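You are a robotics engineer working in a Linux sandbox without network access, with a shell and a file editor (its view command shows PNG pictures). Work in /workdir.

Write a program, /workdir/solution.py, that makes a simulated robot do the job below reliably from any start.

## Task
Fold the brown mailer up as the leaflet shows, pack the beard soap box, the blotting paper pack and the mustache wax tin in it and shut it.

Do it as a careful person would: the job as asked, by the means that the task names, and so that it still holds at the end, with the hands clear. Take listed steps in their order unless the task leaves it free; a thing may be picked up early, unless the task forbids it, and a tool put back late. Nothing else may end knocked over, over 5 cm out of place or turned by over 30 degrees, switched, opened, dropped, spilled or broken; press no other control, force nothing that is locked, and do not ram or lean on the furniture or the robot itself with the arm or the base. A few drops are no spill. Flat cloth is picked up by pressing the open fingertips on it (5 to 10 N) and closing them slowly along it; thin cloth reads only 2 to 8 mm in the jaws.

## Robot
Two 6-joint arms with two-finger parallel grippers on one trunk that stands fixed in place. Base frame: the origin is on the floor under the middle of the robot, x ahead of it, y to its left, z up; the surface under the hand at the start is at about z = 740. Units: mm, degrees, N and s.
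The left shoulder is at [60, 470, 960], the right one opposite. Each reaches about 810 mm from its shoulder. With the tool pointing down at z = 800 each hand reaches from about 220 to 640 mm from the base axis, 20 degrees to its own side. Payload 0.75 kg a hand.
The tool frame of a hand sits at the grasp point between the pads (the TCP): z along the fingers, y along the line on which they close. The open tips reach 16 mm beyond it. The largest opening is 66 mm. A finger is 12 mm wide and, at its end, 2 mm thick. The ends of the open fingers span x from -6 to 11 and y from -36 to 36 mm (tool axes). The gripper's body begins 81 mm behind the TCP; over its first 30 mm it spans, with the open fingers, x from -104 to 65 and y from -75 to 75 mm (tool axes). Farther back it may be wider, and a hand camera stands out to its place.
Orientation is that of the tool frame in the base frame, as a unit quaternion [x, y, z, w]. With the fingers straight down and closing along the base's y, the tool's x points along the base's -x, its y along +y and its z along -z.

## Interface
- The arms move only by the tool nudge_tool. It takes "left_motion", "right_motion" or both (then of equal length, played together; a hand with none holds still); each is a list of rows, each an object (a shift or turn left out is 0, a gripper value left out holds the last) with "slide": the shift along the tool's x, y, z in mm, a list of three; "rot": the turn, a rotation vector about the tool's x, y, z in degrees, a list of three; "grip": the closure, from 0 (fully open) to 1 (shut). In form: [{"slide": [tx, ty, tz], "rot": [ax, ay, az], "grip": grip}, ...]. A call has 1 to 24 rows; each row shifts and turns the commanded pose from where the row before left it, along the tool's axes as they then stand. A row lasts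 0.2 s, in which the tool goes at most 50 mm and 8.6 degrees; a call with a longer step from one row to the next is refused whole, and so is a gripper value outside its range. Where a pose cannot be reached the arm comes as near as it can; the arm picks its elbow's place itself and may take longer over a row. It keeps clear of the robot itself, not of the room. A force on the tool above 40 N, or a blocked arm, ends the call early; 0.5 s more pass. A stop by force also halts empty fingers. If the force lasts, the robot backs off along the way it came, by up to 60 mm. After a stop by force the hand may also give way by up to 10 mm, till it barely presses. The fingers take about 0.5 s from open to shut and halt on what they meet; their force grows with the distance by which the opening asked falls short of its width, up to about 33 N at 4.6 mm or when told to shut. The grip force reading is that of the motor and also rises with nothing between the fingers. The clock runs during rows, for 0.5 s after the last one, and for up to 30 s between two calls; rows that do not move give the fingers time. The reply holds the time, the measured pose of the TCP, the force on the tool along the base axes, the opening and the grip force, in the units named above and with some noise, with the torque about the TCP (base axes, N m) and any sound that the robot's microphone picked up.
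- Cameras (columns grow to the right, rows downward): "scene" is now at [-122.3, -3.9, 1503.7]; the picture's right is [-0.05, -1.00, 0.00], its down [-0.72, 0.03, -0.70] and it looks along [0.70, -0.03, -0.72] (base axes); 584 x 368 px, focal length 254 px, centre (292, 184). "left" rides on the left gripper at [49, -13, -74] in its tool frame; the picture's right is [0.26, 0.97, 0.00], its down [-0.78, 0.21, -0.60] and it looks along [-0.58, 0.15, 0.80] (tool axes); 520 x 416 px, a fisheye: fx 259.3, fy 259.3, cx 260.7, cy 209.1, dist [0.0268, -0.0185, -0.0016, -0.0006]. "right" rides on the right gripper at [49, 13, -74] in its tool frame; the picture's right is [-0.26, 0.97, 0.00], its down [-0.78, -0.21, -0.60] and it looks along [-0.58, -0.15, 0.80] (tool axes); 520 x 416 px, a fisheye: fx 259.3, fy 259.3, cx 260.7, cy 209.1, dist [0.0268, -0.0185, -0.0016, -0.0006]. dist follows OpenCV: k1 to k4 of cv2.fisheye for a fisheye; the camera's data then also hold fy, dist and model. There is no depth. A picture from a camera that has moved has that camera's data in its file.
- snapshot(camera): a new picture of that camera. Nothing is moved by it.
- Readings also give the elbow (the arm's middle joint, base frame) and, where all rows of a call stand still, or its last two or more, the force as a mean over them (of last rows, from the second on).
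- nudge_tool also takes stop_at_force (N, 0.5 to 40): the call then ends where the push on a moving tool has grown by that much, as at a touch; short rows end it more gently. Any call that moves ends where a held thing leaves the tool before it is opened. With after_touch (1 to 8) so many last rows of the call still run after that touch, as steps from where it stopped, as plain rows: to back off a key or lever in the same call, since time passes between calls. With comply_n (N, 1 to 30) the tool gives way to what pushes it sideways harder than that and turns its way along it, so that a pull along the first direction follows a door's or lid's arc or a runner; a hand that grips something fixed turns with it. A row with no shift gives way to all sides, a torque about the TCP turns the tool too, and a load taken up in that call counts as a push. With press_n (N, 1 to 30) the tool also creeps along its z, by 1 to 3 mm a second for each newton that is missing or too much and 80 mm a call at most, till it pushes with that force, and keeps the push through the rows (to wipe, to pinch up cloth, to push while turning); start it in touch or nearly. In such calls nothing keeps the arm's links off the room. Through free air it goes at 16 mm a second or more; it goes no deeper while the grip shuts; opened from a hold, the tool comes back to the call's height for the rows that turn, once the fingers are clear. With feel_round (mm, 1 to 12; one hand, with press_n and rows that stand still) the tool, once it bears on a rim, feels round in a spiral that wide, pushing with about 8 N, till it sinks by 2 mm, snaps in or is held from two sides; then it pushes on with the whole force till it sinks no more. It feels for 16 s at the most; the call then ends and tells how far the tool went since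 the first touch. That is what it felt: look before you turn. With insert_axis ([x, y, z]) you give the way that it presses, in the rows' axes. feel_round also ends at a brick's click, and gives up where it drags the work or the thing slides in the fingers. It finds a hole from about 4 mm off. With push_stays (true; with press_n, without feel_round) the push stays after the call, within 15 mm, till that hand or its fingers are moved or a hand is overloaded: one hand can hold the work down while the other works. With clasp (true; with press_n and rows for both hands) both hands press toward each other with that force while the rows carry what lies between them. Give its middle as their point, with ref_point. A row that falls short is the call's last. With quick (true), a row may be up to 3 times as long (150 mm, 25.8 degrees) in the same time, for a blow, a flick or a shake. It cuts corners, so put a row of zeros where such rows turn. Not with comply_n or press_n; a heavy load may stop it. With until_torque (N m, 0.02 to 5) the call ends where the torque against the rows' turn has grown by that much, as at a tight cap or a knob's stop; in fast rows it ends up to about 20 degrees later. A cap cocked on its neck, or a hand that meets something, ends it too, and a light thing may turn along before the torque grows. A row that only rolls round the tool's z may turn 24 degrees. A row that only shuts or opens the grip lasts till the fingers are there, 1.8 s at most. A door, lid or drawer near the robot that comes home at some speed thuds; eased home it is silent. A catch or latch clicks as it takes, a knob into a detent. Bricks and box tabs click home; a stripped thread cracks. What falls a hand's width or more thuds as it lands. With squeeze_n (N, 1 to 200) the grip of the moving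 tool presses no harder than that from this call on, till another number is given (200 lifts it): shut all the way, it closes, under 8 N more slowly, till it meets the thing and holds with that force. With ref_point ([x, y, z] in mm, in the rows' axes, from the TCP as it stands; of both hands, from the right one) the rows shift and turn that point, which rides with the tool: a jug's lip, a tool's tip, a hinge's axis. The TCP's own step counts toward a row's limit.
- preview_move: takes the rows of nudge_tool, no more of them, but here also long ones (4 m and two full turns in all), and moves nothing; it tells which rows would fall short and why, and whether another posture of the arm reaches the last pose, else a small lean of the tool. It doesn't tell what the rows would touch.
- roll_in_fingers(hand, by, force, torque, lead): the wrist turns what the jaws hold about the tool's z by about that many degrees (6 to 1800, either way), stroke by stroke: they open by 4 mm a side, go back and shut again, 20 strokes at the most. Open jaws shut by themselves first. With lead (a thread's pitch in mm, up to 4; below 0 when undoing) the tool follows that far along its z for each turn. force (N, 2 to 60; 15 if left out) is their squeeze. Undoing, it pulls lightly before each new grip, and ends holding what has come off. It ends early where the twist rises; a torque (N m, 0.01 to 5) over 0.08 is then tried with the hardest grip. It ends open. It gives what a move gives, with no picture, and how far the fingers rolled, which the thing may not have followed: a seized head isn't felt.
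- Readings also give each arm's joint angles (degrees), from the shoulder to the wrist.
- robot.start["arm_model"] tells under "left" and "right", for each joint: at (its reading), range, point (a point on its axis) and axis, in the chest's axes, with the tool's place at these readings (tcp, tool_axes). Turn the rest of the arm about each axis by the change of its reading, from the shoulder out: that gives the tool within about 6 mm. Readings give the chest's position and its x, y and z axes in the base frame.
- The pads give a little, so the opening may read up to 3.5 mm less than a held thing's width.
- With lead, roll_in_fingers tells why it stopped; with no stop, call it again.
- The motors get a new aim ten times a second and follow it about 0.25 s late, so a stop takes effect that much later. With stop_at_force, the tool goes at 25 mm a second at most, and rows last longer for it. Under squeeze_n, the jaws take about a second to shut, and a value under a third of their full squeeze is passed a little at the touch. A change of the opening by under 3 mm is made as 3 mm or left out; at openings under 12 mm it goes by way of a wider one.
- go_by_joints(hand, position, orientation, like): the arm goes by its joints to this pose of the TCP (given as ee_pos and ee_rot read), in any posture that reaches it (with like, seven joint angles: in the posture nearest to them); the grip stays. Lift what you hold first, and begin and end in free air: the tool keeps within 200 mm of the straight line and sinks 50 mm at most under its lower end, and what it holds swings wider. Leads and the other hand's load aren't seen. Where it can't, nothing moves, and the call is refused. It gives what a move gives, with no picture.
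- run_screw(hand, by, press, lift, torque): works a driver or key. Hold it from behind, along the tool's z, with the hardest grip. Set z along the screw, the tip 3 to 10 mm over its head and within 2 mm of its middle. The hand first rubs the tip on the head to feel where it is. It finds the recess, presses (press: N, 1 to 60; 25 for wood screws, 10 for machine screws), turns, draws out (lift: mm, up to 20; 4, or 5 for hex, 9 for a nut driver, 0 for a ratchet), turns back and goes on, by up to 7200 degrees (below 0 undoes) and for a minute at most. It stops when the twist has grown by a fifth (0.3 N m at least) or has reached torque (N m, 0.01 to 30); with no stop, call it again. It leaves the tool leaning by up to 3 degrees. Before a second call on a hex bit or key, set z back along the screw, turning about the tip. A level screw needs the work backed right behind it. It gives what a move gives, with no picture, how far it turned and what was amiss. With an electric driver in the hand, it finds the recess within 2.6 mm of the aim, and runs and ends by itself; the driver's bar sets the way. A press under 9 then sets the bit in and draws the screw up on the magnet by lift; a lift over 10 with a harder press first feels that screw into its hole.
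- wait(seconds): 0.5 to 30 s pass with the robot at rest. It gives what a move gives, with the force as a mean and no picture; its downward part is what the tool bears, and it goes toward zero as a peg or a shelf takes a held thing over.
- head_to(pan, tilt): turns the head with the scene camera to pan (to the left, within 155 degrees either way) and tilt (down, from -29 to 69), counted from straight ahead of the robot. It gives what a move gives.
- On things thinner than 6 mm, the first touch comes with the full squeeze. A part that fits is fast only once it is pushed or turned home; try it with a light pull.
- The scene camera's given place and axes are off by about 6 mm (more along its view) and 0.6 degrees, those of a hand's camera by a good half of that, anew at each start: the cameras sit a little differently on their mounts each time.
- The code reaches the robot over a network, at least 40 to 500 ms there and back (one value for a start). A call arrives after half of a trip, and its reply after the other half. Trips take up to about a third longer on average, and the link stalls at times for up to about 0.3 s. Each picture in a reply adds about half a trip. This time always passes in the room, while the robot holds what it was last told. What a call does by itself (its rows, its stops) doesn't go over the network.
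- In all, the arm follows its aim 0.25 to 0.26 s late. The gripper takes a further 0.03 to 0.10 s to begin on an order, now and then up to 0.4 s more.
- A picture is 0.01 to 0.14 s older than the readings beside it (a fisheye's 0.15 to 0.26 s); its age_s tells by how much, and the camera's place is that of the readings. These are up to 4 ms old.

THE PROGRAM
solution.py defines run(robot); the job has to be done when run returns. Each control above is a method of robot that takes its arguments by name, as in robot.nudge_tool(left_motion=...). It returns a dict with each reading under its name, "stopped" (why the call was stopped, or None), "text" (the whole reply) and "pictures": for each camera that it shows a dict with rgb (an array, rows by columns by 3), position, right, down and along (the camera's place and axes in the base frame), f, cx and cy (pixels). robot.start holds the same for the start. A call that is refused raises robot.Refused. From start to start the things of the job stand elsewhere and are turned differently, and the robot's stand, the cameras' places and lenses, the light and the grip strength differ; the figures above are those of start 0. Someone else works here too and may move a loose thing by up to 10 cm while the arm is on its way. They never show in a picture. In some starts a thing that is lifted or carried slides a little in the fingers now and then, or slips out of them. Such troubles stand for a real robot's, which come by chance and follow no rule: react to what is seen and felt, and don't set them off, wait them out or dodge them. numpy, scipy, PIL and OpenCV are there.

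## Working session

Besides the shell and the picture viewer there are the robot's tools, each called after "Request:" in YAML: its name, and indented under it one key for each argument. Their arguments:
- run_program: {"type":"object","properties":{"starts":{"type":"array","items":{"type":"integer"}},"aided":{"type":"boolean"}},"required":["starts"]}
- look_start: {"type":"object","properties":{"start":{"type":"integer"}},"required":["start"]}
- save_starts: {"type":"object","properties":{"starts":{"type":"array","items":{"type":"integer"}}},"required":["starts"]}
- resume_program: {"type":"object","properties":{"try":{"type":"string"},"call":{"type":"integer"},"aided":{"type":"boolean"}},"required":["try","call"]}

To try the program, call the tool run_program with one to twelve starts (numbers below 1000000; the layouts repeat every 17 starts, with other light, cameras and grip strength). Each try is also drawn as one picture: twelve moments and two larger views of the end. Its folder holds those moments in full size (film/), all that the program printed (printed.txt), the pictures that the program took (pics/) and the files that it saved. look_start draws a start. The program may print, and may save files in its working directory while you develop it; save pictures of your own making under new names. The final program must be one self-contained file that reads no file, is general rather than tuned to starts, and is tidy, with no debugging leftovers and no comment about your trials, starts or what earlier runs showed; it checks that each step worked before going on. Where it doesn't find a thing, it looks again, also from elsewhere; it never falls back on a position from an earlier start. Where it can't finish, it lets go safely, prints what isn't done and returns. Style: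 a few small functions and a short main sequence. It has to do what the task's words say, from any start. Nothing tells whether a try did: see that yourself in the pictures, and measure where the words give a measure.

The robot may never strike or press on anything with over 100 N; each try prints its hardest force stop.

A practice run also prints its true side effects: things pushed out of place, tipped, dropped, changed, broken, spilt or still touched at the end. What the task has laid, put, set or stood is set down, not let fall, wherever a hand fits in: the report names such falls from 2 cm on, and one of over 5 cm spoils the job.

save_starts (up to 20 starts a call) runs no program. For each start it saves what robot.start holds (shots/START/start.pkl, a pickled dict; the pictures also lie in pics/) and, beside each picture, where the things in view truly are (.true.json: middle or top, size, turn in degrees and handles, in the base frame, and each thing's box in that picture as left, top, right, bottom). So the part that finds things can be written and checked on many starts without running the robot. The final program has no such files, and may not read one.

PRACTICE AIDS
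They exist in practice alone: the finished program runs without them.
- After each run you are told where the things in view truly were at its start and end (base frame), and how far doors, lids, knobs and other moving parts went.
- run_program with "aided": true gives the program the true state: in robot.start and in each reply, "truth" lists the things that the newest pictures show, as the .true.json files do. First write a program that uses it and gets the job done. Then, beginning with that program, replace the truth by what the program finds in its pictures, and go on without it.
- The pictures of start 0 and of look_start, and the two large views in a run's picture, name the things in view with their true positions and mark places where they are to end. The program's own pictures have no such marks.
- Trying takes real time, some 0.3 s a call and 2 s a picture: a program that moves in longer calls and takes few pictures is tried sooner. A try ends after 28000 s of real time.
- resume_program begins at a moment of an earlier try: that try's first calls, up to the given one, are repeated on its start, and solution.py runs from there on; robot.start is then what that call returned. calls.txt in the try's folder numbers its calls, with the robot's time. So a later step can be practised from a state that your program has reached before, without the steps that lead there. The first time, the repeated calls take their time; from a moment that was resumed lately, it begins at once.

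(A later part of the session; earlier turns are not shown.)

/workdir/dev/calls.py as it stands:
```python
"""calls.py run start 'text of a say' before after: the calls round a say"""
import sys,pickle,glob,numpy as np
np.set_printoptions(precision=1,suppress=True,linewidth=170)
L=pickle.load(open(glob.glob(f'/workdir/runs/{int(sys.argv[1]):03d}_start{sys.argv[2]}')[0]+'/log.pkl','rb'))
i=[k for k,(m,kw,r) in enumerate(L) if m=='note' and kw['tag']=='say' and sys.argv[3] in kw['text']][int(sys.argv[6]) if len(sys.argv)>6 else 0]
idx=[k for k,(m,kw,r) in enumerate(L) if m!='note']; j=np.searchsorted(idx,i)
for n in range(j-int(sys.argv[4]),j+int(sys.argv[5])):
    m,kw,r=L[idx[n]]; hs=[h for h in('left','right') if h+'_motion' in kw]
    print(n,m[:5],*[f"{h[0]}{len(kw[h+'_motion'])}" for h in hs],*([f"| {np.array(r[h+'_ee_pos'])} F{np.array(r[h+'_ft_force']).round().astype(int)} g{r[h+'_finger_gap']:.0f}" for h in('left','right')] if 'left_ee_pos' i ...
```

Request:
run_program:
  starts: [17,19,27,37,15,23]
  aided: true

```text
start 17: the program ran to its end; ended at 488 s after 355 calls; force stops 1, the hardest at 44 N; side effects: none; picture: runs/049_start17/film.png
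truly, at the start (base frame, mm): brown mailer middle [321.0, 63.0, 741.0], turned -73.0 degrees; beard soap box middle [294.0, 372.0, 750.0], turned -165.0 degrees; brown mailer inside top [324.0, 64.0, 743.0], turned -73.0 degrees; blotting paper pack middle [563.0, 300.0, 749.0], turned 128.0 degrees; mustache wax tin middle [278.0, -213.0, 749.0], turned -14.0 degrees; brown mailer left back ear middle [369.0, 198.0, 741.0], turned to 0.0 degrees (shut 90.0, open 0.0); brown mailer left lid wing middle [456.0, 215.0, 741.0], turned to 0.0 degrees (shut 90.0, open 0.0); brown mailer left inner wall middle [263.0, 249.0, 741.0], turned to 0.0 degrees (shut 90.0, open 0.0); brown mailer left wall top middle [273.0, 216.0, 741.0], turned to 0.0 degrees (shut 90.0, open 0.0); brown mailer left outer wall middle [284.0, 182.0, 741.0], turned to -0.0 degrees (shut 90.0, open 0.0); brown mailer right front ear middle [272.0, -72.0, 741.0], turned to -0.0 degrees (shut 90.0, open 0.0); brown mailer front wall middle [237.0, 37.0, 741.0], turned to 0.0 degrees (shut 90.0, open 0.0); brown mailer right outer wall middle [358.0, -56.0, 741.0], turned to -0.0 degrees (shut 90.0, open 0.0); brown mailer back wall middle [405.0, 89.0, 741.0], turned to -0.0 degrees (shut 90.0, open 0.0); brown mailer lid middle [487.0, 115.0, 741.0], turned to -0.0 degrees (shut 90.0, open 0.0); brown mailer right wall top middle [368.0, -90.0, 741.0], turned to 0.0 degrees (shut 90.0, open 0.0)
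truly, at the end (base frame, mm): brown mailer middle [342.0, 4.0, 759.0], turned -91.0 degrees; beard soap box middle [294.0, 372.0, 750.0], turned -165.0 degrees; brown mailer inside top [346.0, 4.0, 759.0], turned -91.0 degrees; blotting paper pack middle [541.0, 360.0, 749.0], turned 133.0 degrees; mustache wax tin middle [300.0, -366.0, 749.0], turned -40.0 degrees; brown mailer left front ear middle [286.0, 115.0, 809.0], turned to -37.5 degrees (shut 90.0, open 0.0); brown mailer left inner wall middle [346.0, 198.0, 759.0], turned to -0.0 degrees (shut 90.0, open 0.0); brown mailer right front ear middle [282.0, -105.0, 809.0], turned to -37.5 degrees (shut 90.0, open 0.0); brown mailer left wall top middle [345.0, 164.0, 759.0], turned to 0.4 degrees (shut 90.0, open 0.0); brown mailer right inner wall middle [338.0, -190.0, 759.0], turned to -0.0 degrees (shut 90.0, open 0.0); brown mailer left outer wall middle [344.0, 129.0, 759.0], turned to 0.0 degrees (shut 90.0, open 0.0); brown mailer right wall top middle [339.0, -156.0, 759.0], turned to 0.9 degrees (shut 90.0, open 0.0); brown mailer right outer wall middle [339.0, -121.0, 759.0], turned to -0.0 degrees (shut 90.0, open 0.0); brown mailer left back ear middle [428.0, 117.0, 742.0], turned to 0.0 degrees (shut 90.0, open 0.0); brown mailer right back ear middle [424.0, -113.0, 742.0], turned to 0.0 degrees (shut 90.0, open 0.0); brown mailer front wall middle [299.0, 5.0, 805.0], turned to 92.8 degrees (shut 90.0, open 0.0)
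truly, parts that move: brown mailer left back ear turns from 90 (shut) to 0 (open) degrees: 0 at the start, 0 to 0 on the way, 0 at the end; brown mailer left lid wing turns from 90 (shut) to 0 (open) degrees: 0 at the start, -0.6 to 11.7 on the way, 0.5 at the end; brown mailer left inner wall turns from 90 (shut) to 0 (open) degrees: 0 at the start, 0 to 0 on the way, -0 at the end; brown mailer left wall top turns from 90 (shut) to 0 (open) degrees: 0 at the start, 0 to 0.5 on the way, 0.4 at the end; brown mailer left outer wall turns from 90 (shut) to 0 (open) degrees: -0 at the start, -0 to 0.1 on the way, 0 at the end; brown mailer right front ear turns from 90 (shut) to 0 (open) degrees: -0 at the start, -69 to -0 on the way, -37.5 at the end; brown mailer front wall turns from 90 (shut) to 0 (open) degrees: 0 at the start, 0 to 158.2 on the way, 92.8 at the end; brown mailer right outer wall turns from 90 (shut) to 0 (open) degrees: -0 at the start, -0.1 to 0.2 on the way, -0 at the end

start 19: the program ran to its end; ended at 1750 s after 979 calls; force stops 1, the hardest at 40 N; side effects: none; picture: runs/049_start19/film.png
truly, at the start (base frame, mm): brown mailer middle [304.0, 24.0, 741.0], turned -53.0 degrees; beard soap box middle [506.0, 433.0, 750.0], turned -14.0 degrees; brown mailer inside top [307.0, 26.0, 743.0], turned -53.0 degrees; blotting paper pack middle [417.0, 326.0, 749.0], turned 148.0 degrees; mustache wax tin middle [507.0, -234.0, 749.0], turned -134.0 degrees; brown mailer right front ear middle [303.0, -120.0, 741.0], turned to -0.0 degrees (shut 90.0, open 0.0); brown mailer front wall middle [234.0, -29.0, 741.0], turned to 0.0 degrees (shut 90.0, open 0.0); brown mailer right outer wall middle [379.0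, -76.0, 741.0], turned to -0.0 degrees (shut 90.0, open 0.0); brown mailer right wall top middle [400.0, -104.0, 741.0], turned to 0.0 degrees (shut 90.0, open 0.0); brown mailer right inner wall middle [420.0, -132.0, 741.0], turned to 0.0 degrees (shut 90.0, open 0.0); brown mailer right back ear middle [442.0, -16.0, 741.0], turned to 0.0 degrees (shut 90.0, open 0.0); brown mailer back wall middle [375.0, 77.0, 741.0], turned to -0.0 degrees (shut 90.0, open 0.0); brown mailer left front ear middle [166.0, 64.0, 741.0], turned to -0.0 degrees (shut 90.0, open 0.0); brown mailer left outer wall middle [229.0, 124.0, 741.0], turned to -0.0 degrees (shut 90.0, open 0.0); brown mailer left wall top middle [208.0, 152.0, 741.0], turned to 0.0 degrees (shut 90.0, open 0.0); brown mailer left back ear middle [305.0, 168.0, 741.0], turned to 0.0 degrees (shut 90.0, open 0.0)
truly, at the end (base frame, mm): brown mailer left wall top middle [371.0, 106.0, 805.0], turned to 89.1 degrees (shut 90.0, open 0.0); brown mailer right wall top middle [375.0, -75.0, 805.0], turned to 88.9 degrees (shut 90.0, open 0.0); brown mailer left outer wall middle [371.0, 109.0, 773.0], turned to 89.6 degrees (shut 90.0, open 0.0); brown mailer left lid wing middle [372.0, 97.0, 779.0], turned to 91.9 degrees (shut 90.0, open 0.0); brown mailer left inner wall middle [371.0, 102.0, 774.0], turned to 90.2 degrees (shut 90.0, open 0.0); brown mailer right outer wall middle [375.0, -78.0, 773.0], turned to 89.6 degrees (shut 90.0, open 0.0); brown mailer right lid wing middle [376.0, -65.0, 779.0], turned to 92.6 degrees (shut 90.0, open 0.0); brown mailer right inner wall middle [375.0, -71.0, 774.0], turned to 90.5 degrees (shut 90.0, open 0.0); brown mailer lid middle [373.0, 15.0, 802.0],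 turned to 91.4 degrees (shut 90.0, open 0.0); brown mailer front wall middle [316.0, 14.0, 773.0], turned to 89.4 degrees (shut 90.0, open 0.0); leaflet middle [727.0, 71.0, 873.0], turned -88.0 degrees
truly, parts that move: brown mailer right front ear turns from 90 (shut) to 0 (open) degrees: -0 at the start, -68.8 to 157.7 on the way, 89.5 at the end; brown mailer front wall turns from 90 (shut) to 0 (open) degrees: 0 at the start, 0 to 158.1 on the way, 89.4 at the end; brown mailer right outer wall turns from 90 (shut) to 0 (open) degrees: -0 at the start, -0.1 to 90.4 on the way, 89.6 at the end; brown mailer right wall top turns from 90 (shut) to 0 (open) degrees: 0 at the start, -1.4 to 98 on the way, 88.9 at the end; brown mailer right inner wall turns from 90 (shut) to 0 (open) degrees: 0 at the start, -0.1 to 110.9 on the way, 90.5 at the end; brown mailer right back ear turns from 90 (shut) to 0 (open) degrees: 0 at the start, -66.8 to 154.2 on the way, 89.5 at the end; brown mailer back wall turns from 90 (shut) to 0 (open) degrees: -0 at the start, -0 to 158.9 on the way, 90.9 at the end; brown mailer left front ear turns from 90 (shut) to 0 (open) degrees: -0 at the start, -68.8 to 157.2 on the way, 89.5 at the end

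start 27: the program ran to its end; ended at 1078 s after 585 calls; force stops 1, the hardest at 40 N; side effects: none; picture: runs/049_start27/film.png
truly, at the start (base frame, mm): brown mailer middle [353.0, 145.0, 741.0], turned -125.0 degrees; beard soap box middle [329.0, 353.0, 750.0], turned 88.0 degrees; brown mailer inside top [356.0, 143.0, 743.0], turned -125.0 degrees; blotting paper pack middle [505.0, 416.0, 749.0], turned 64.0 degrees; mustache wax tin middle [425.0, -329.0, 749.0], turned 79.0 degrees; brown mailer left front ear middle [347.0, 289.0, 741.0], turned to -0.0 degrees (shut 90.0, open 0.0); brown mailer right wall top middle [262.0, 13.0, 741.0], turned to 0.0 degrees (shut 90.0, open 0.0); brown mailer right inner wall middle [243.0, -15.0, 741.0], turned to 0.0 degrees (shut 90.0, open 0.0); brown mailer right outer wall middle [282.0, 42.0, 741.0], turned to -0.0 degrees (shut 90.0, open 0.0); brown mailer right back ear middle [359.0, 1.0, 741.0], turned to 0.0 degrees (shut 90.0, open 0.0); brown mailer left inner wall middle [463.0, 305.0, 741.0], turned to 0.0 degrees (shut 90.0, open 0.0); brown mailer left wall top middle [444.0, 277.0, 741.0], turned to 0.0 degrees (shut 90.0, open 0.0); brown mailer left outer wall middle [424.0, 248.0, 741.0], turned to -0.0 degrees (shut 90.0, open 0.0); brown mailer right front ear middle [217.0, 99.0, 741.0], turned to -0.0 degrees (shut 90.0, open 0.0); brown mailer right lid wing middle [437.0, -41.0, 741.0], turned to 0.0 degrees (shut 90.0, open 0.0); brown mailer back wall middle [426.0, 95.0, 741.0], turned to -0.0 degrees (shut 90.0, open 0.0)
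truly, at the end (base frame, mm): brown mailer middle [374.0, 6.0, 741.0], turned -90.0 degrees; beard soap box middle [309.0, 366.0, 750.0], turned 89.0 degrees; brown mailer inside top [378.0, 6.0, 743.0], turned -90.0 degrees; blotting paper pack middle [505.0, 416.0, 749.0], turned 64.0 degrees; mustache wax tin middle [422.0, -368.0, 749.0], turned 73.0 degrees; brown mailer right lid wing middle [446.0, -100.0, 859.0], turned to 0.0 degrees (shut 90.0, open 0.0); brown mailer left lid wing middle [445.0, 110.0, 859.0], turned to 5.8 degrees (shut 90.0, open 0.0); brown mailer left wall top middle [375.0, 138.0, 794.0], turned to 41.4 degrees (shut 90.0, open 0.0); brown mailer left inner wall middle [375.0, 108.0, 806.0], turned to 70.8 degrees (shut 90.0, open 0.0); brown mailer right inner wall middle [374.0, -189.0, 742.0], turned to 0.0 degrees (shut 90.0, open 0.0); brown mailer left outer wall middle [375.0, 119.0, 766.0], turned to 51.5 degrees (shut 90.0, open 0.0); brown mailer tuck flap middle [458.0, 5.0, 940.0], turned to -0.1 degrees (shut 90.0, open 0.0); brown mailer right front ear middle [343.0, -81.0, 772.0], turned to 97.0 degrees (shut 90.0, open 0.0); brown mailer right wall top middle [374.0, -154.0, 742.0], turned to -0.1 degrees (shut 90.0, open 0.0); brown mailer left front ear middle [343.0, 96.0, 772.0], turned to 89.5 degrees (shut 90.0, open 0.0); brown mailer right back ear middle [409.0, -84.0, 775.0], turned to 90.4 degrees (shut 90.0, open 0.0)
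truly, parts that move: brown mailer left front ear turns from 90 (shut) to 0 (open) degrees: -0 at the start, -71.2 to 159.3 on the way, 89.5 at the end; brown mailer right wall top turns from 90 (shut) to 0 (open) degrees: 0 at the start, -0.1 to 1.7 on the way, -0.1 at the end; brown mailer right inner wall turns from 90 (shut) to 0 (open) degrees: 0 at the start, -0.1 to 0.1 on the way, 0 at the end; brown mailer right outer wall turns from 90 (shut) to 0 (open) degrees: -0 at the start, -0.1 to 2.3 on the way, 0.6 at the end; brown mailer right back ear turns from 90 (shut) to 0 (open) degrees: 0 at the start, -59.2 to 154.9 on the way, 90.4 at the end; brown mailer left inner wall turns from 90 (shut) to 0 (open) degrees: 0 at the start, -0.1 to 118.2 on the way, 70.8 at the end; brown mailer left wall top turns from 90 (shut) to 0 (open) degrees: 0 at the start, -1.1 to 72.8 on the way, 41.4 at the end; brown mailer left outer wall turns from 90 (shut) to 0 (open) degrees: -0 at the start, -0 to 90.5 on the way, 51.5 at the end

start 37: the program ran to its end; ended at 1708 s after 990 calls; force stops 0; side effects: none; picture: runs/049_start37/film.png
truly, at the start (base frame, mm): brown mailer middle [262.0, 169.0, 741.0], turned -58.0 degrees; beard soap box middle [298.0, 400.0, 750.0], turned 59.0 degrees; brown mailer inside top [265.0, 172.0, 743.0], turned -58.0 degrees; blotting paper pack middle [432.0, 460.0, 749.0], turned 112.0 degrees; mustache wax tin middle [362.0, -213.0, 749.0], turned -57.0 degrees; brown mailer right front ear middle [249.0, 26.0, 741.0], turned to -0.0 degrees (shut 90.0, open 0.0); brown mailer right outer wall middle [328.0, 63.0, 741.0], turned to -0.0 degrees (shut 90.0, open 0.0); brown mailer right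 wall top middle [346.0, 34.0, 741.0], turned to 0.0 degrees (shut 90.0, open 0.0); brown mailer right inner wall middle [364.0, 5.0, 741.0], turned to 0.0 degrees (shut 90.0, open 0.0); brown mailer front wall middle [187.0, 123.0, 741.0], turned to 0.0 degrees (shut 90.0, open 0.0); brown mailer right back ear middle [396.0, 118.0, 741.0], turned to 0.0 degrees (shut 90.0, open 0.0); brown mailer left lid wing middle [355.0, 351.0, 741.0], turned to 0.0 degrees (shut 90.0, open 0.0); brown mailer back wall middle [337.0, 216.0, 741.0], turned to -0.0 degrees (shut 90.0, open 0.0); brown mailer tuck flap middle [480.0, 305.0, 741.0], turned to -0.0 degrees (shut 90.0, open 0.0); brown mailer lid middle [410.0, 262.0, 741.0], turned to -0.0 degrees (shut 90.0, open 0.0); brown mailer left back ear middle [275.0, 313.0, 741.0], turned to 0.0 degrees (shut 90.0, open 0.0)
truly, at the end (base frame, mm): brown mailer right wall top middle [355.0, -87.0, 804.0], turned to 93.0 degrees (shut 90.0, open 0.0); brown mailer left wall top middle [360.0, 94.0, 805.0], turned to 87.4 degrees (shut 90.0, open 0.0); brown mailer right outer wall middle [355.0, -90.0, 773.0], turned to 89.6 degrees (shut 90.0, open 0.0); brown mailer right lid wing middle [357.0, -77.0, 779.0], turned to 93.1 degrees (shut 90.0, open 0.0); brown mailer right inner wall middle [355.0, -83.0, 773.0], turned to 86.4 degrees (shut 90.0, open 0.0); brown mailer left outer wall middle [360.0, 97.0, 773.0], turned to 89.6 degrees (shut 90.0, open 0.0); brown mailer left lid wing middle [361.0, 84.0, 779.0], turned to 92.9 degrees (shut 90.0, open 0.0); brown mailer left inner wall middle [360.0, 90.0, 774.0], turned to 92.0 degrees (shut 90.0, open 0.0); brown mailer lid middle [358.0, 4.0, 802.0], turned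 to 91.4 degrees (shut 90.0, open 0.0); brown mailer front wall middle [301.0, 5.0, 773.0], turned to 89.4 degrees (shut 90.0, open 0.0); brown mailer back wall middle [414.0, 2.0, 773.0], turned to 90.9 degrees (shut 90.0, open 0.0); leaflet middle [707.0, 107.0, 873.0], turned -92.0 degrees
truly, parts that move: brown mailer right front ear turns from 90 (shut) to 0 (open) degrees: -0 at the start, -66.4 to 162.5 on the way, 90.1 at the end; brown mailer right outer wall turns from 90 (shut) to 0 (open) degrees: -0 at the start, -0.1 to 90.4 on the way, 89.6 at the end; brown mailer right wall top turns from 90 (shut) to 0 (open) degrees: 0 at the start, 0 to 99 on the way, 93 at the end; brown mailer right inner wall turns from 90 (shut) to 0 (open) degrees: 0 at the start, -0.1 to 105.4 on the way, 86.4 at the end; brown mailer front wall turns from 90 (shut) to 0 (open) degrees: 0 at the start, 0 to 157.4 on the way, 89.4 at the end; brown mailer right back ear turns from 90 (shut) to 0 (open) degrees: 0 at the start, -43.9 to 152.8 on the way, 89.5 at the end; brown mailer left lid wing turns from 90 (shut) to 0 (open) degrees: 0 at the start, -0.2 to 159.2 on the way, 92.9 at the end; brown mailer back wall turns from 90 (shut) to 0 (open) degrees: -0 at the start, -0 to 152 on the way, 90.9 at the end

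start 15: the program ran to its end; ended at 1151 s after 637 calls; force stops 2, the hardest at 40 N; side effects: none; picture: runs/049_start15/film.png
truly, at the start (base frame, mm): brown mailer middle [318.0, -7.0, 741.0], turned -86.0 degrees; beard soap box middle [407.0, 363.0, 750.0], turned -117.0 degrees; brown mailer inside top [322.0, -7.0, 743.0], turned -86.0 degrees; blotting paper pack middle [553.0, 312.0, 749.0], turned 105.0 degrees; mustache wax tin middle [384.0, -289.0, 749.0], turned -163.0 degrees; brown mailer left inner wall middle [305.0, 186.0, 741.0], turned to 0.0 degrees (shut 90.0, open 0.0); brown mailer left wall top middle [307.0, 152.0, 741.0], turned to 0.0 degrees (shut 90.0, open 0.0); brown mailer right front ear middle [239.0, -128.0, 741.0], turned to -0.0 degrees (shut 90.0, open 0.0); brown mailer right outer wall middle [326.0, -132.0, 741.0], turned to -0.0 degrees (shut 90.0, open 0.0); brown mailer left back ear middle [397.0, 113.0, 741.0], turned to 0.0 degrees (shut 90.0, open 0.0); brown mailer front wall middle [230.0, -13.0, 741.0], turned to 0.0 degrees (shut 90.0, open 0.0); brown mailer left outer wall middle [309.0, 117.0, 741.0], turned to -0.0 degrees (shut 90.0, open 0.0); brown mailer right wall top middle [328.0, -167.0, 741.0], turned to 0.0 degrees (shut 90.0, open 0.0); brown mailer right inner wall middle [331.0, -201.0, 741.0], turned to 0.0 degrees (shut 90.0, open 0.0); brown mailer right back ear middle [412.0, -116.0, 741.0], turned to 0.0 degrees (shut 90.0, open 0.0); brown mailer left lid wing middle [485.0, 109.0, 741.0], turned to 0.0 degrees (shut 90.0, open 0.0)
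truly, at the end (base frame, mm): brown mailer middle [361.0, 9.0, 741.0], turned -91.0 degrees; beard soap box middle [407.0, 363.0, 750.0], turned -117.0 degrees; brown mailer inside top [365.0, 9.0, 743.0], turned -91.0 degrees; blotting paper pack middle [539.0, 363.0, 749.0], turned 110.0 degrees; mustache wax tin middle [382.0, -366.0, 749.0], turned -173.0 degrees; brown mailer left lid wing middle [421.0, 113.0, 860.0], turned to 1.1 degrees (shut 90.0, open 0.0); brown mailer right lid wing middle [419.0, -97.0, 860.0], turned to -0.0 degrees (shut 90.0, open 0.0); brown mailer left wall top middle [362.0, 99.0, 804.0], turned to 92.1 degrees (shut 90.0, open 0.0); brown mailer tuck flap middle [422.0, 8.0, 942.0], turned to -0.5 degrees (shut 90.0, open 0.0); brown mailer right inner wall middle [359.0, -185.0, 747.0], turned to 7.3 degrees (shut 90.0, open 0.0); brown mailer left outer wall middle [362.0, 102.0, 773.0], turned to 89.6 degrees (shut 90.0, open 0.0); brown mailer left inner wall middle [362.0, 95.0, 773.0], turned to 87.2 degrees (shut 90.0, open 0.0); brown mailer right wall top middle [359.0, -151.0, 742.0], turned to 3.1 degrees (shut 90.0, open 0.0); brown mailer right front ear middle [328.0, -79.0, 772.0], turned to 94.9 degrees (shut 90.0, open 0.0); brown mailer right back ear middle [392.0, -82.0, 772.0], turned to 88.9 degrees (shut 90.0, open 0.0); brown mailer right outer wall middle [360.0, -116.0, 742.0], turned to 0.0 degrees (shut 90.0, open 0.0)
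truly, parts that move: brown mailer left inner wall turns from 90 (shut) to 0 (open) degrees: 0 at the start, -0.1 to 110.3 on the way, 87.2 at the end; brown mailer left wall top turns from 90 (shut) to 0 (open) degrees: 0 at the start, -1.3 to 98 on the way, 92.1 at the end; brown mailer right front ear turns from 90 (shut) to 0 (open) degrees: -0 at the start, -66.5 to 162.3 on the way, 94.9 at the end; brown mailer right outer wall turns from 90 (shut) to 0 (open) degrees: -0 at the start, -0.1 to 2.3 on the way, 0 at the end; brown mailer left back ear turns from 90 (shut) to 0 (open) degrees: 0 at the start, -51.4 to 153.7 on the way, 89.5 at the end; brown mailer front wall turns from 90 (shut) to 0 (open) degrees: 0 at the start, 0 to 157.4 on the way, 89.8 at the end; brown mailer left outer wall turns from 90 (shut) to 0 (open) degrees: -0 at the start, -0 to 90.5 on the way, 89.6 at the end; brown mailer right wall top turns from 90 (shut) to 0 (open) degrees: 0 at the start, 0 to 15.2 on the way, 3.1 at the end

start 23: the program ran to its end; ended at 1814 s after 1024 calls; force stops 0; side effects: none; picture: runs/049_start23/film.png
truly, at the start (base frame, mm): brown mailer middle [310.0, 95.0, 741.0], turned -105.0 degrees; beard soap box middle [475.0, 303.0, 750.0], turned 72.0 degrees; brown mailer inside top [314.0, 94.0, 743.0], turned -105.0 degrees; blotting paper pack middle [359.0, 413.0, 749.0], turned 150.0 degrees; mustache wax tin middle [437.0, -261.0, 749.0], turned -22.0 degrees; brown mailer right back ear middle [363.0, -39.0, 741.0], turned to 0.0 degrees (shut 90.0, open 0.0); brown mailer right outer wall middle [277.0, -26.0, 741.0], turned to -0.0 degrees (shut 90.0, open 0.0); brown mailer right wall top middle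 [268.0, -59.0, 741.0], turned to 0.0 degrees (shut 90.0, open 0.0); brown mailer right lid wing middle [451.0, -53.0, 741.0], turned to 0.0 degrees (shut 90.0, open 0.0); brown mailer right inner wall middle [259.0, -92.0, 741.0], turned to 0.0 degrees (shut 90.0, open 0.0); brown mailer left inner wall middle [362.0, 282.0, 741.0], turned to 0.0 degrees (shut 90.0, open 0.0); brown mailer back wall middle [395.0, 71.0, 741.0], turned to -0.0 degrees (shut 90.0, open 0.0); brown mailer left wall top middle [353.0, 249.0, 741.0], turned to 0.0 degrees (shut 90.0, open 0.0); brown mailer lid middle [478.0, 48.0, 741.0], turned to -0.0 degrees (shut 90.0, open 0.0); brown mailer right front ear middle [196.0, 7.0, 741.0], turned to -0.0 degrees (shut 90.0, open 0.0); brown mailer left outer wall middle [343.0, 215.0, 741.0], turned to -0.0 degrees (shut 90.0, open 0.0)
truly, at the end (base frame, mm): brown mailer right wall top middle [364.0, -77.0, 804.0], turned to 93.7 degrees (shut 90.0, open 0.0); brown mailer left wall top middle [370.0, 104.0, 805.0], turned to 90.0 degrees (shut 90.0, open 0.0); brown mailer right outer wall middle [364.0, -80.0, 773.0], turned to 89.6 degrees (shut 90.0, open 0.0); brown mailer left outer wall middle [370.0, 107.0, 773.0], turned to 89.6 degrees (shut 90.0, open 0.0); brown mailer right lid wing middle [366.0, -67.0, 779.0], turned to 93.5 degrees (shut 90.0, open 0.0); brown mailer left lid wing middle [371.0, 95.0, 779.0], turned to 92.1 degrees (shut 90.0, open 0.0); brown mailer right inner wall middle [364.0, -73.0, 773.0], turned to 85.6 degrees (shut 90.0, open 0.0); brown mailer left inner wall middle [370.0, 100.0, 774.0], turned to 89.4 degrees (shut 90.0, open 0.0); brown mailer lid middle [368.0, 13.0, 802.0], turned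 to 91.4 degrees (shut 90.0, open 0.0); brown mailer front wall middle [310.0, 15.0, 773.0], turned to 89.4 degrees (shut 90.0, open 0.0); brown mailer back wall middle [423.0, 12.0, 773.0], turned to 90.9 degrees (shut 90.0, open 0.0); leaflet middle [731.0, -69.0, 873.0], turned -104.0 degrees
truly, parts that move: brown mailer right back ear turns from 90 (shut) to 0 (open) degrees: 0 at the start, -60.5 to 152.3 on the way, 89.5 at the end; brown mailer right outer wall turns from 90 (shut) to 0 (open) degrees: -0 at the start, -0.1 to 90.4 on the way, 89.6 at the end; brown mailer right wall top turns from 90 (shut) to 0 (open) degrees: 0 at the start, 0 to 98.8 on the way, 93.7 at the end; brown mailer right lid wing turns from 90 (shut) to 0 (open) degrees: 0 at the start, 0 to 160.1 on the way, 93.5 at the end; brown mailer right inner wall turns from 90 (shut) to 0 (open) degrees: 0 at the start, -0.1 to 108.5 on the way, 85.6 at the end; brown mailer left inner wall turns from 90 (shut) to 0 (open) degrees: 0 at the start, -0.2 to 105.8 on the way, 89.4 at the end; brown mailer back wall turns from 90 (shut) to 0 (open) degrees: -0 at the start, -0 to 157 on the way, 90.9 at the end; brown mailer left wall top turns from 90 (shut) to 0 (open) degrees: 0 at the start, -0.2 to 99.3 on the way, 90 at the end
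```

```bash
cd /workdir; python3 dev/sum.py 49
```

```text
15 (L15): cal | clear | bring:  (281,7,1) | **PRINT lift the lid: the edge slipped off the finger** | lift | lift | bring:  (361,7,0) | **PRINT raise the front wall: a move was stopped: stopped in row 3 (right hand): the force on the tool passed its limit at 40 N (the readings are from a** | raise: B18 | raise: F93 Lfe-36 Rfe-36 | raise: Lbe-27 Rbe-27 | fold: B90 Rfe95 Rbe89 | fold: F89 B81 Lfe96 Lbe82 | raised: B87 Lo48 Lt6 Li21 | rolled: Lo89 Lt98 Li55 Lfe89 Lbe90 | roll: Lt83 Li96 c2 | seat: Lt92 Li87 | **PRINT roll the right wall: a move was stopped: stopped in row 3 (right hand): the force on the tool passed its limit at 40 N (the readings are from af** | roll: Rt3 Ri7 | **ERR ['main:1757', 'job:1633', 'fold_up:1611', 'achieve:1585'] Unfinished('could not roll the right wall')**
17 (L0): cal | clear | bring:  (276,8,3) | lift | bring:  (363,5,0) | raise: F93 B18 Lfe-38 Rfe-38 | **PRINT raise the back wall: the mailer is not under the holding hand** | raise | **PRINT raise the back wall: a move was stopped: stopped in row 21 (left hand): the force on the tool passed its limit at 44 N (the readings are from af** | raise | **PRINT raise the back wall: a fingertip met nothing where it should have** | raise | **ERR ['main:1757', 'job:1633', 'fold_up:1603', 'achieve:1585'] Unfinished('could not raise the back wall')**
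19 (L2): cal | clear | bring:  (296,2,13) | bring:  (287,9,2) | lift | bring:  (369,8,0) | **PRINT raise the front wall: a move was stopped: stopped in row 4 (right hand): the force on the tool passed its limit at 40 N (the readings are from a** | raise: B18 | raise: F93 Lfe-38 Rfe-38 | raise: Lbe-34 Rbe-34 | fold: B93 Rfe92 Rbe90 | fold: F90 B84 Lfe92 Lbe75 | raised: Lo48 Li22 | rolled: Lo89 Lt94 Li59 Lbe89 | roll: Lt80 Li99 Lfe90 c2 | seat: Lt90 Li89 | raised: B88 Ro46 Ri24 | rolled: Ro89 Rt98 Ri58 Rfe89 | roll: Rt80 Ri99 c2 | seat: Rt89 Ri90 | pack:  (4,50,12) | pack:  (3,-49,11) | pack:  (7,-1,11) | fold: tuck64 | fold: Lw92 | fold: Rw93 | shut: lid91 tuck88
23 (L6): cal | **PRINT clear the bench: the beard soap box is not where it was** | clear | clear | bring:  (289,20,-4) | bring:  (277,10,0) | **PRINT lift the lid: the edge slipped off the finger** | lift | lift | bring:  (360,13,0) | raise: F93 B18 Lfe-37 Rfe-37 | raise: Lbe-30 Rbe-30 | fold: F90 B92 Rfe96 Rbe89 | fold: B81 Lfe92 Lbe83 | raised: B88 Lo48 Lt11 Li11 | rolled: Lo90 Lt99 Li58 Lbe90 | roll: Lt82 Li97 Lfe90 c2 | seat: Lt90 Li89 | raised: Ro49 Ri14 | rolled: Ro90 Rt99 Ri53 | roll: Rt81 Ri98 Rfe90 c2 | seat: Rt90 Ri89 | **PRINT pack the beard soap box: a move was stopped: stopped in row 10 (left hand): the held thing left the tool; the commanded pose is now the measured** | pack:  (33,330,9) | pack:  (3,49,12) | pack:  (3,-47,11) | pack:  (2,-2,11) | fold: tuck68 | fold: Lw92 | fold: Rw94 | shut: B91 lid91 tuck88 Rt94 Ri86
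27 (L10): cal | clear | bring:  (293,19,-4) | bring:  (285,4,1) | lift | bring:  (366,6,0) | **PRINT raise the front wall: a move was stopped: stopped in row 2 (right hand): the force on the tool passed its limit at 40 N (the readings are from a** | raise: B19 | raise: F94 Lfe-39 Rfe-39 | raise: Lbe-30 Rbe-30 | fold: F90 B92 Rfe97 Rbe91 | fold: B82 Lfe94 Lbe90 | raised: B79 Lo47 Li24 | rolled: Lo89 Lt66 Li92 | roll: Lo52 Lt41 Li71 Lfe90 Lw6 | **ERR ['main:1757', 'job:1633', 'fold_up:1611', 'achieve:1585'] Unfinished('could not roll the left wall')**
37 (L3): cal | **PRINT clear the bench: the mustache wax tin is not where it was** | clear | clear | bring:  (240,14,21) | bring:  (279,7,3) | lift | bring:  (365,9,1) | raise: F93 B19 Lfe-36 Rfe-36 | raise: Lbe-22 Rbe-22 | fold: B90 Rfe95 Rbe89 | fold: F89 B79 Lfe92 Lbe73 | raised: B83 Lo49 Li18 | rolled: Lo90 Lt94 Li56 Lbe90 | roll: Lt80 Li99 c2 | seat: Lt88 Li91 | raised: B88 Ro49 Ri15 | rolled: Ro90 Rt99 Ri54 | roll: Rt81 Ri98 Rfe90 c2 | seat: Rt93 Ri87 | pack:  (-2,49,12) | pack:  (2,-54,11) | pack:  (1,-1,11) | fold: tuck64 | fold: Lw93 | fold: Rw93 | shut: lid91
```

View /workdir/runs/049_start23/film.png

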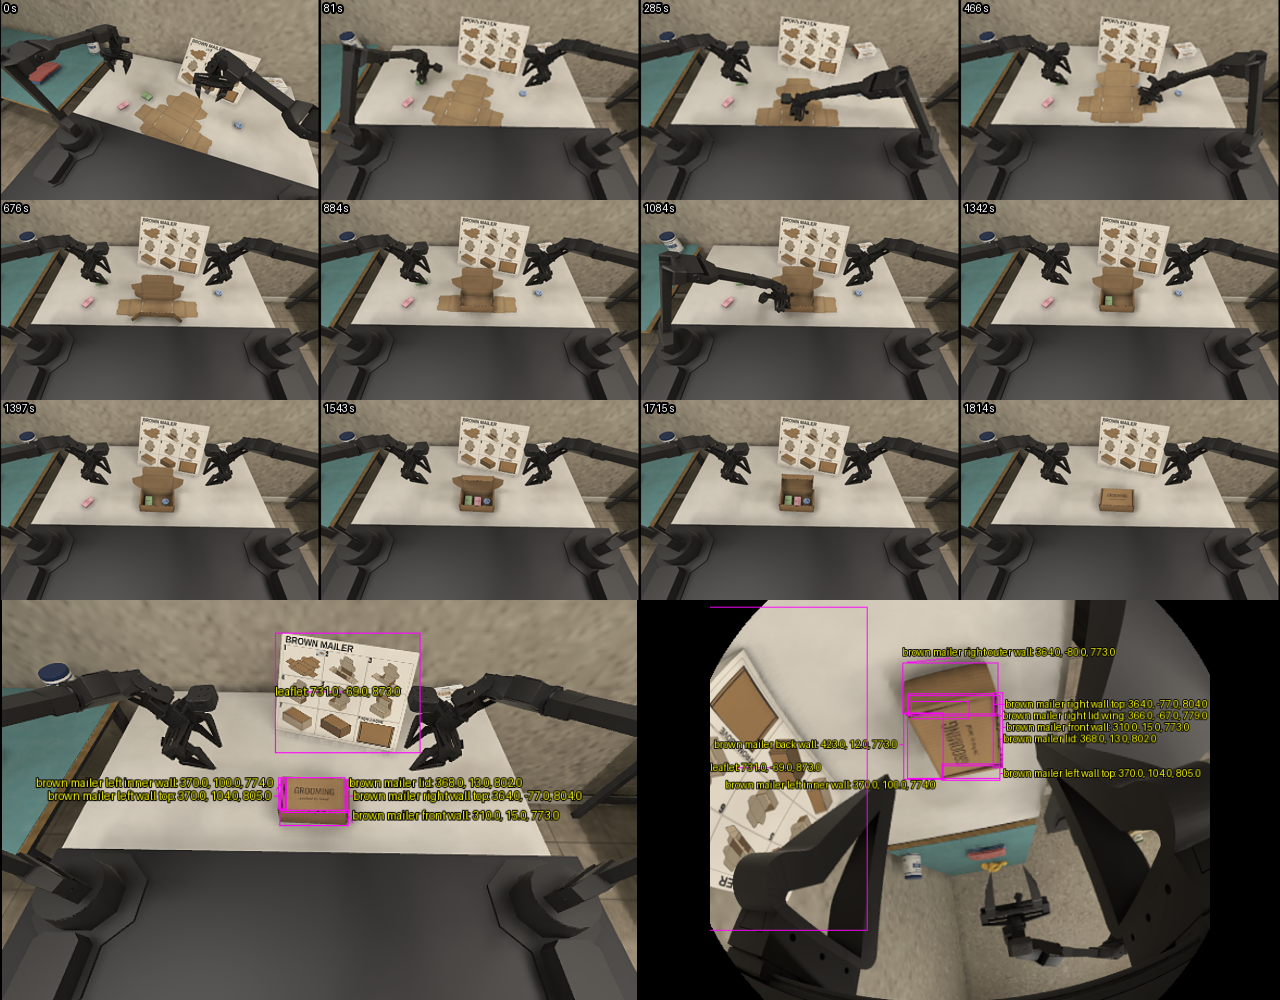

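```bash
cd /workdir; cat > dev/seg <<'E'
#!/bin/bash
# seg RUN START 'from label' 'to label'
/workdir/dev/ss $1 $2 | awk -v a="T $3" -v b="T $4" 'index($0,a){f=1} f{print} index($0,b){if(f&&n++>=0&&!index($0,a))exit}' | cut -c1-170
E
chmod +x dev/seg; for s in 15 23 19; do dev/seg 49 $s 'bring the blank to 278' 'bring the blank to 362' | grep -v shares; echo; done
```

```text
[29] T bring the blank to 278
[32] 0 -0 -0 | want [181 104   3] off [-1.7  1.1  0.2] gap 66 F [ 9  1 -2] [-6 -3 17]
[32] 1 -1 1 | want [160 104  80] off [-22.7 -17.5  -2.6] gap 66 F [ 2 -4 -1] [-4  0 15]
[32] PRINT lift the lid: the edge slipped off the finger
[35] T lift the lid
[38] 1 -1 0 | want [181 104   3] off [-1.  -1.5  0.1] gap 66 F [10  0 -1] [-6 -5 16]
[38] 20 13 11 | want [160 104  80] off [-1.7 -0.4 -2.1] gap 66 F [ 9 -1 -1] [-6 -7 18]
[38] 4 -1 0 | want [185 106  28] off [-0.3 -0.6 -1.1] gap 66 F [-3  3  1] [-1 -3 16]
[38] 3 -2 -0 | want [181 104   3] off [-1.8 -1.9 -0.2] gap 66 F [9 2 0] [-5 -4 16]
[38] 46 12 11 | want [111 104 123] off [-0.2 -0.7 -1.1] gap 66 F [ 6 -1 -1] [-3 -2 17]
[38] 16 -1 1 | want [171 129  78] off [ 0.4  0.3 -1. ] gap 66 F [-4  1  0] [-1  1 15]
[41] T lift the lid
[44] T bring the blank to 362

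[40] T bring the blank to 278
[43] T bring the blank to 278
[46] 0 -0 -0 | want [181 104   4] off [-1.6  0.  -0.1] gap 66 F [10  1 -1] [-5 -3 16]
[46] 1 -1 1 | want [160 104  81] off [-23.2 -17.   -2.7] gap 66 F [ 4 -3 -2] [-5 -4 14]
[46] PRINT lift the lid: the edge slipped off the finger
[49] T lift the lid
[52] 0 -1 1 | want [181 104   3] off [-1.1 -0.7  0.1] gap 66 F [12 -1 -1] [-7 -7 18]
[52] 20 12 11 | want [160 104  80] off [-2.3  0.5 -1.1] gap 66 F [ 8  0 -1] [-5 -4 17]
[52] 4 -2 -0 | want [185 106  28] off [ 1.9 -0.5  1.1] gap 66 F [-4  2  1] [ 1  3 13]
[52] 3 -2 -0 | want [181 104   4] off [-2.3 -1.5  0. ] gap 66 F [ 8  1 -1] [-4 -3 17]
[52] 47 12 11 | want [111 104 123] off [-1.7 -1.2  1.7] gap 66 F [ 5 -1  1] [-2  0 16]
[52] 16 -1 0 | want [171 129  78] off [2.6 2.7 1.8] gap 66 F [-3  2  1] [ 0  0 16]
[55] T lift the lid
[58] T bring the blank to 362

[27] T bring the blank to 278
[30] T bring the blank to 278
[33] 0 -0 -0 | want [181 104   2] off [-1.2 -2.2  0.5] gap 66 F [10  2 -1] [-6 -2 15]
[33] 20 13 11 | want [160 104  79] off [-1.9 -1.5 -0.5] gap 66 F [ 9  1 -2] [-7 -3 15]
[33] 4 -2 -0 | want [185 106  28] off [ 0.4 -1.9  0.7] gap 66 F [-4  3  1] [ 0  2 13]
[33] 3 -2 -0 | want [181 104   2] off [-1.8 -4.8  0.6] gap 66 F [ 9  0 -1] [-6 -3 17]
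[33] 47 12 11 | want [111 104 122] off [-0.2 -3.6  2.5] gap 66 F [ 7 -1  1] [-5 -3 18]
[33] 16 -1 1 | want [171 129  77] off [-0.3 -2.2  0.3] gap 66 F [-2  3  1] [-1  0 17]
[36] T lift the lid
[39] T bring the blank to 362
```

```bash
cd /workdir; for s in 15 19 27 17; do dev/seg 49 $s 'bring the blank to 362' 'raise the front' ; done; python3 dev/calls.py 49 15 'PRINT raise the front' 9 0;  python3 dev/calls.py 49 19 'PRINT raise the front' 6 0; python3 dev/calls.py 49 27 'PRINT raise the front' 6 0
```

```text
[44] T bring the blank to 362
[46] shares 0.84 0.83 err [-0.9  0.6  0.4]
[47] 0 18 0 | want [-87  26   3] off [0.6 0.  0.4] gap 66 F [-17   4   5] [11  2 19]
[47] PRINT raise the front wall: a move was stopped: stopped in row 3 (right hand): the force on the tool passed its limit at 40 N (the readings are from after the stop);
[39] T bring the blank to 362
[41] shares 0.87 0.87 err [-1.6  0.9  0.6]
[42] 0 18 0 | want [-87  26   3] off [ 0.3 -2.3 -0.2] gap 66 F [-18   5   8] [10  4 20]
[42] 23 18 0 | want [-80  26  30] off [-0.6 -3.1 -2.6] gap 66 F [-15   4  -1] [ 8  2 19]
[42] 8 18 0 | want [-92  26  11] off [-1.  -2.5 -1.1] gap 66 F [0 0 1] [-1 -2 24]
[42] PRINT raise the front wall: a move was stopped: stopped in row 4 (right hand): the force on the tool passed its limit at 40 N (the readings are from after the stop);
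[39] T bring the blank to 362
[41] shares 0.96 0.76 err [ 1.  -0.4 -0.4]
[42] 0 19 0 | want [-87  26   4] off [ 0.8 -2.6 -0.2] gap 66 F [-18   6   8] [ 9  2 20]
[42] PRINT raise the front wall: a move was stopped: stopped in row 2 (right hand): the force on the tool passed its limit at 40 N (the readings are from after the stop);
[37] T bring the blank to 362
[39] shares 0.87 0.84 err [-1.3 -0.6 -0. ]
[40] 0 18 0 | want [-87  26   3] off [0.3 1.  0.2] gap 66 F [-18   5   4] [10  2 21]
[40] 23 18 0 | want [-80  26  30] off [-1.1  0.2 -2.3] gap 66 F [-15   2   0] [10  3 21]
[40] 9 18 0 | want [-92  26  11] off [-3.   2.1 -1.6] gap 66 F [0 0 0] [ 0  2 23]
[40] 9 18 0 | want [-87  26   2] off [2.9 1.8 0.5] gap 66 F [-18   6   7] [11  4 20]
[40] 45 18 0 | want [-68  26  37] off [1.1 1.8 1. ] gap 66 F [-8  2  0] [ 6  3 22]
[40] 141 18 -11 | want [19 42 33] off [-3.6 -0.5  2.4] gap 66 F [-7  5 11] [ 3  0 23]
[40] 148 18 -27 | want [23 42 27] off [-4.2 -0.6  4.1] gap 66 F [-10  10  18] [ 1  1 20]
[40] 151 18 -42 | want [23 42 25] off [-2.7 -0.5  3.4] gap 66 F [-6  6 13] [ 0  0 22]
[40] 155 18 -57 | want [23 42 23] off [-0.7 -0.4  2.4] gap 66 F [-6  4 12] [ 0  1 22]
[40] 158 18 -69 | want [23 42 23] off [ 0.1 -0.1  0.2] gap 66 F [-5  4  9] [ 1 -1 22]
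[40] 93 18 -38 | want [-36  35  53] off [-1.8  1.3  0. ] gap 66 F [-2  3  1] [-1 -2 26]
[43] shares 0.42 0.17 0.13 err [12.5 -0.4  1.9] left front ear -38(-26) front 93(118)
[43] T raise the front wall
285 nudge l3 | [267.1  42.2 760.7] F[0 0 0] g66 | [375.3  -5.8 755.1] F[-1  0 23] g0  
286 nudge l1 | [267.1  42.2 760.5] F[-1  0  1] g66 | [375.3  -5.8 755.1] F[-2 -1 23] g0  
287 nudge l1 | [267.2  42.2 758.8] F[-1  0  0] g66 | [375.3  -5.8 755.1] F[-2 -1 23] g0  
288 nudge l1 | [267.4  42.  758.6] F[0 0 1] g66 | [375.3  -5.8 755.1] F[-2  0 22] g0  
289 nudge l1 | [267.4  42.1 758.4] F[-1 -1  2] g66 | [375.4  -5.8 755.1] F[-1 -1 22] g0  
290 nudge l1 | [267.4  42.2 758.3] F[-1  2  7] g66 | [375.4  -5.8 755.1] F[ 0  0 22] g0  
291 nudge l4 | [273.   39.5 758.7] F[-4  3  4] g66 | [375.4  -5.8 755.1] F[ 0  0 22] g0  
292 nudge l4 r4 | [274.1  39.  759.1] F[-17   4   5] g66 | [375.3  -6.  755.2] F[11  2 19] g0  
293 nudge l8 r8 | [277.4  39.9 760.8] F[1 0 1] g66 | [375.1  -5.4 756.6] F[0 0 0] g0 stopped in row 3 (right hand): the force on the tool passed  
303 nudge l1 | [273.3  27.9 767.2] F[-1  0  1] g66 | [388.9  -3.5 755.9] F[-1 -2 24] g0  
304 nudge l1 | [273.3  28.  766.4] F[0 1 1] g66 | [388.9  -3.5 755.9] F[-1 -1 25] g0  
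305 nudge l1 | [273.3  28.1 765.1] F[0 2 2] g66 | [388.9  -3.5 755.9] F[ 0 -2 24] g0  
306 nudge l1 | [273.3  28.5 764.2] F[-3  3  3] g66 | [388.9  -3.5 755.9] F[-1 -2 23] g0  
307 nudge l4 | [279.7  31.3 764.4] F[-3  4  1] g66 | [388.9  -3.4 755.9] F[-1 -2 23] g0  
308 nudge l4 r4 | [282.2  31.1 765. ] F[0 1 0] g66 | [388.2  -3.9 757.5] F[-1  0  1] g0 stopped in row 4 (right hand): the force on the tool passed  
275 nudge l2 | [261.9  26.3 767.5] F[0 1 0] g66 | [384.8  -4.2 759.1] F[-1  0 21] g0  
276 nudge l3 | [261.8  26.4 762.2] F[0 0 1] g66 | [384.8  -4.2 759.1] F[-1 -1 21] g0  
277 nudge l1 | [261.8  26.4 761.7] F[0 0 5] g66 | [384.9  -4.2 759.1] F[-1  1 20] g0  
278 nudge l4 | [268.8  22.4 761.8] F[-4  2  4] g66 | [384.9  -4.2 759.1] F[-2  0 20] g0  
279 nudge l4 r4 | [269.   22.9 761.8] F[-18   6   8] g66 | [384.9  -4.2 759. ] F[ 9  2 20] g0  
280 nudge l8 r8 | [272.3  22.8 763.6] F[ 1 -1  0] g66 | [383.7  -4.3 760.6] F[-1 -1  0] g0 stopped in row 2 (right hand): the force on the tool passed  
```

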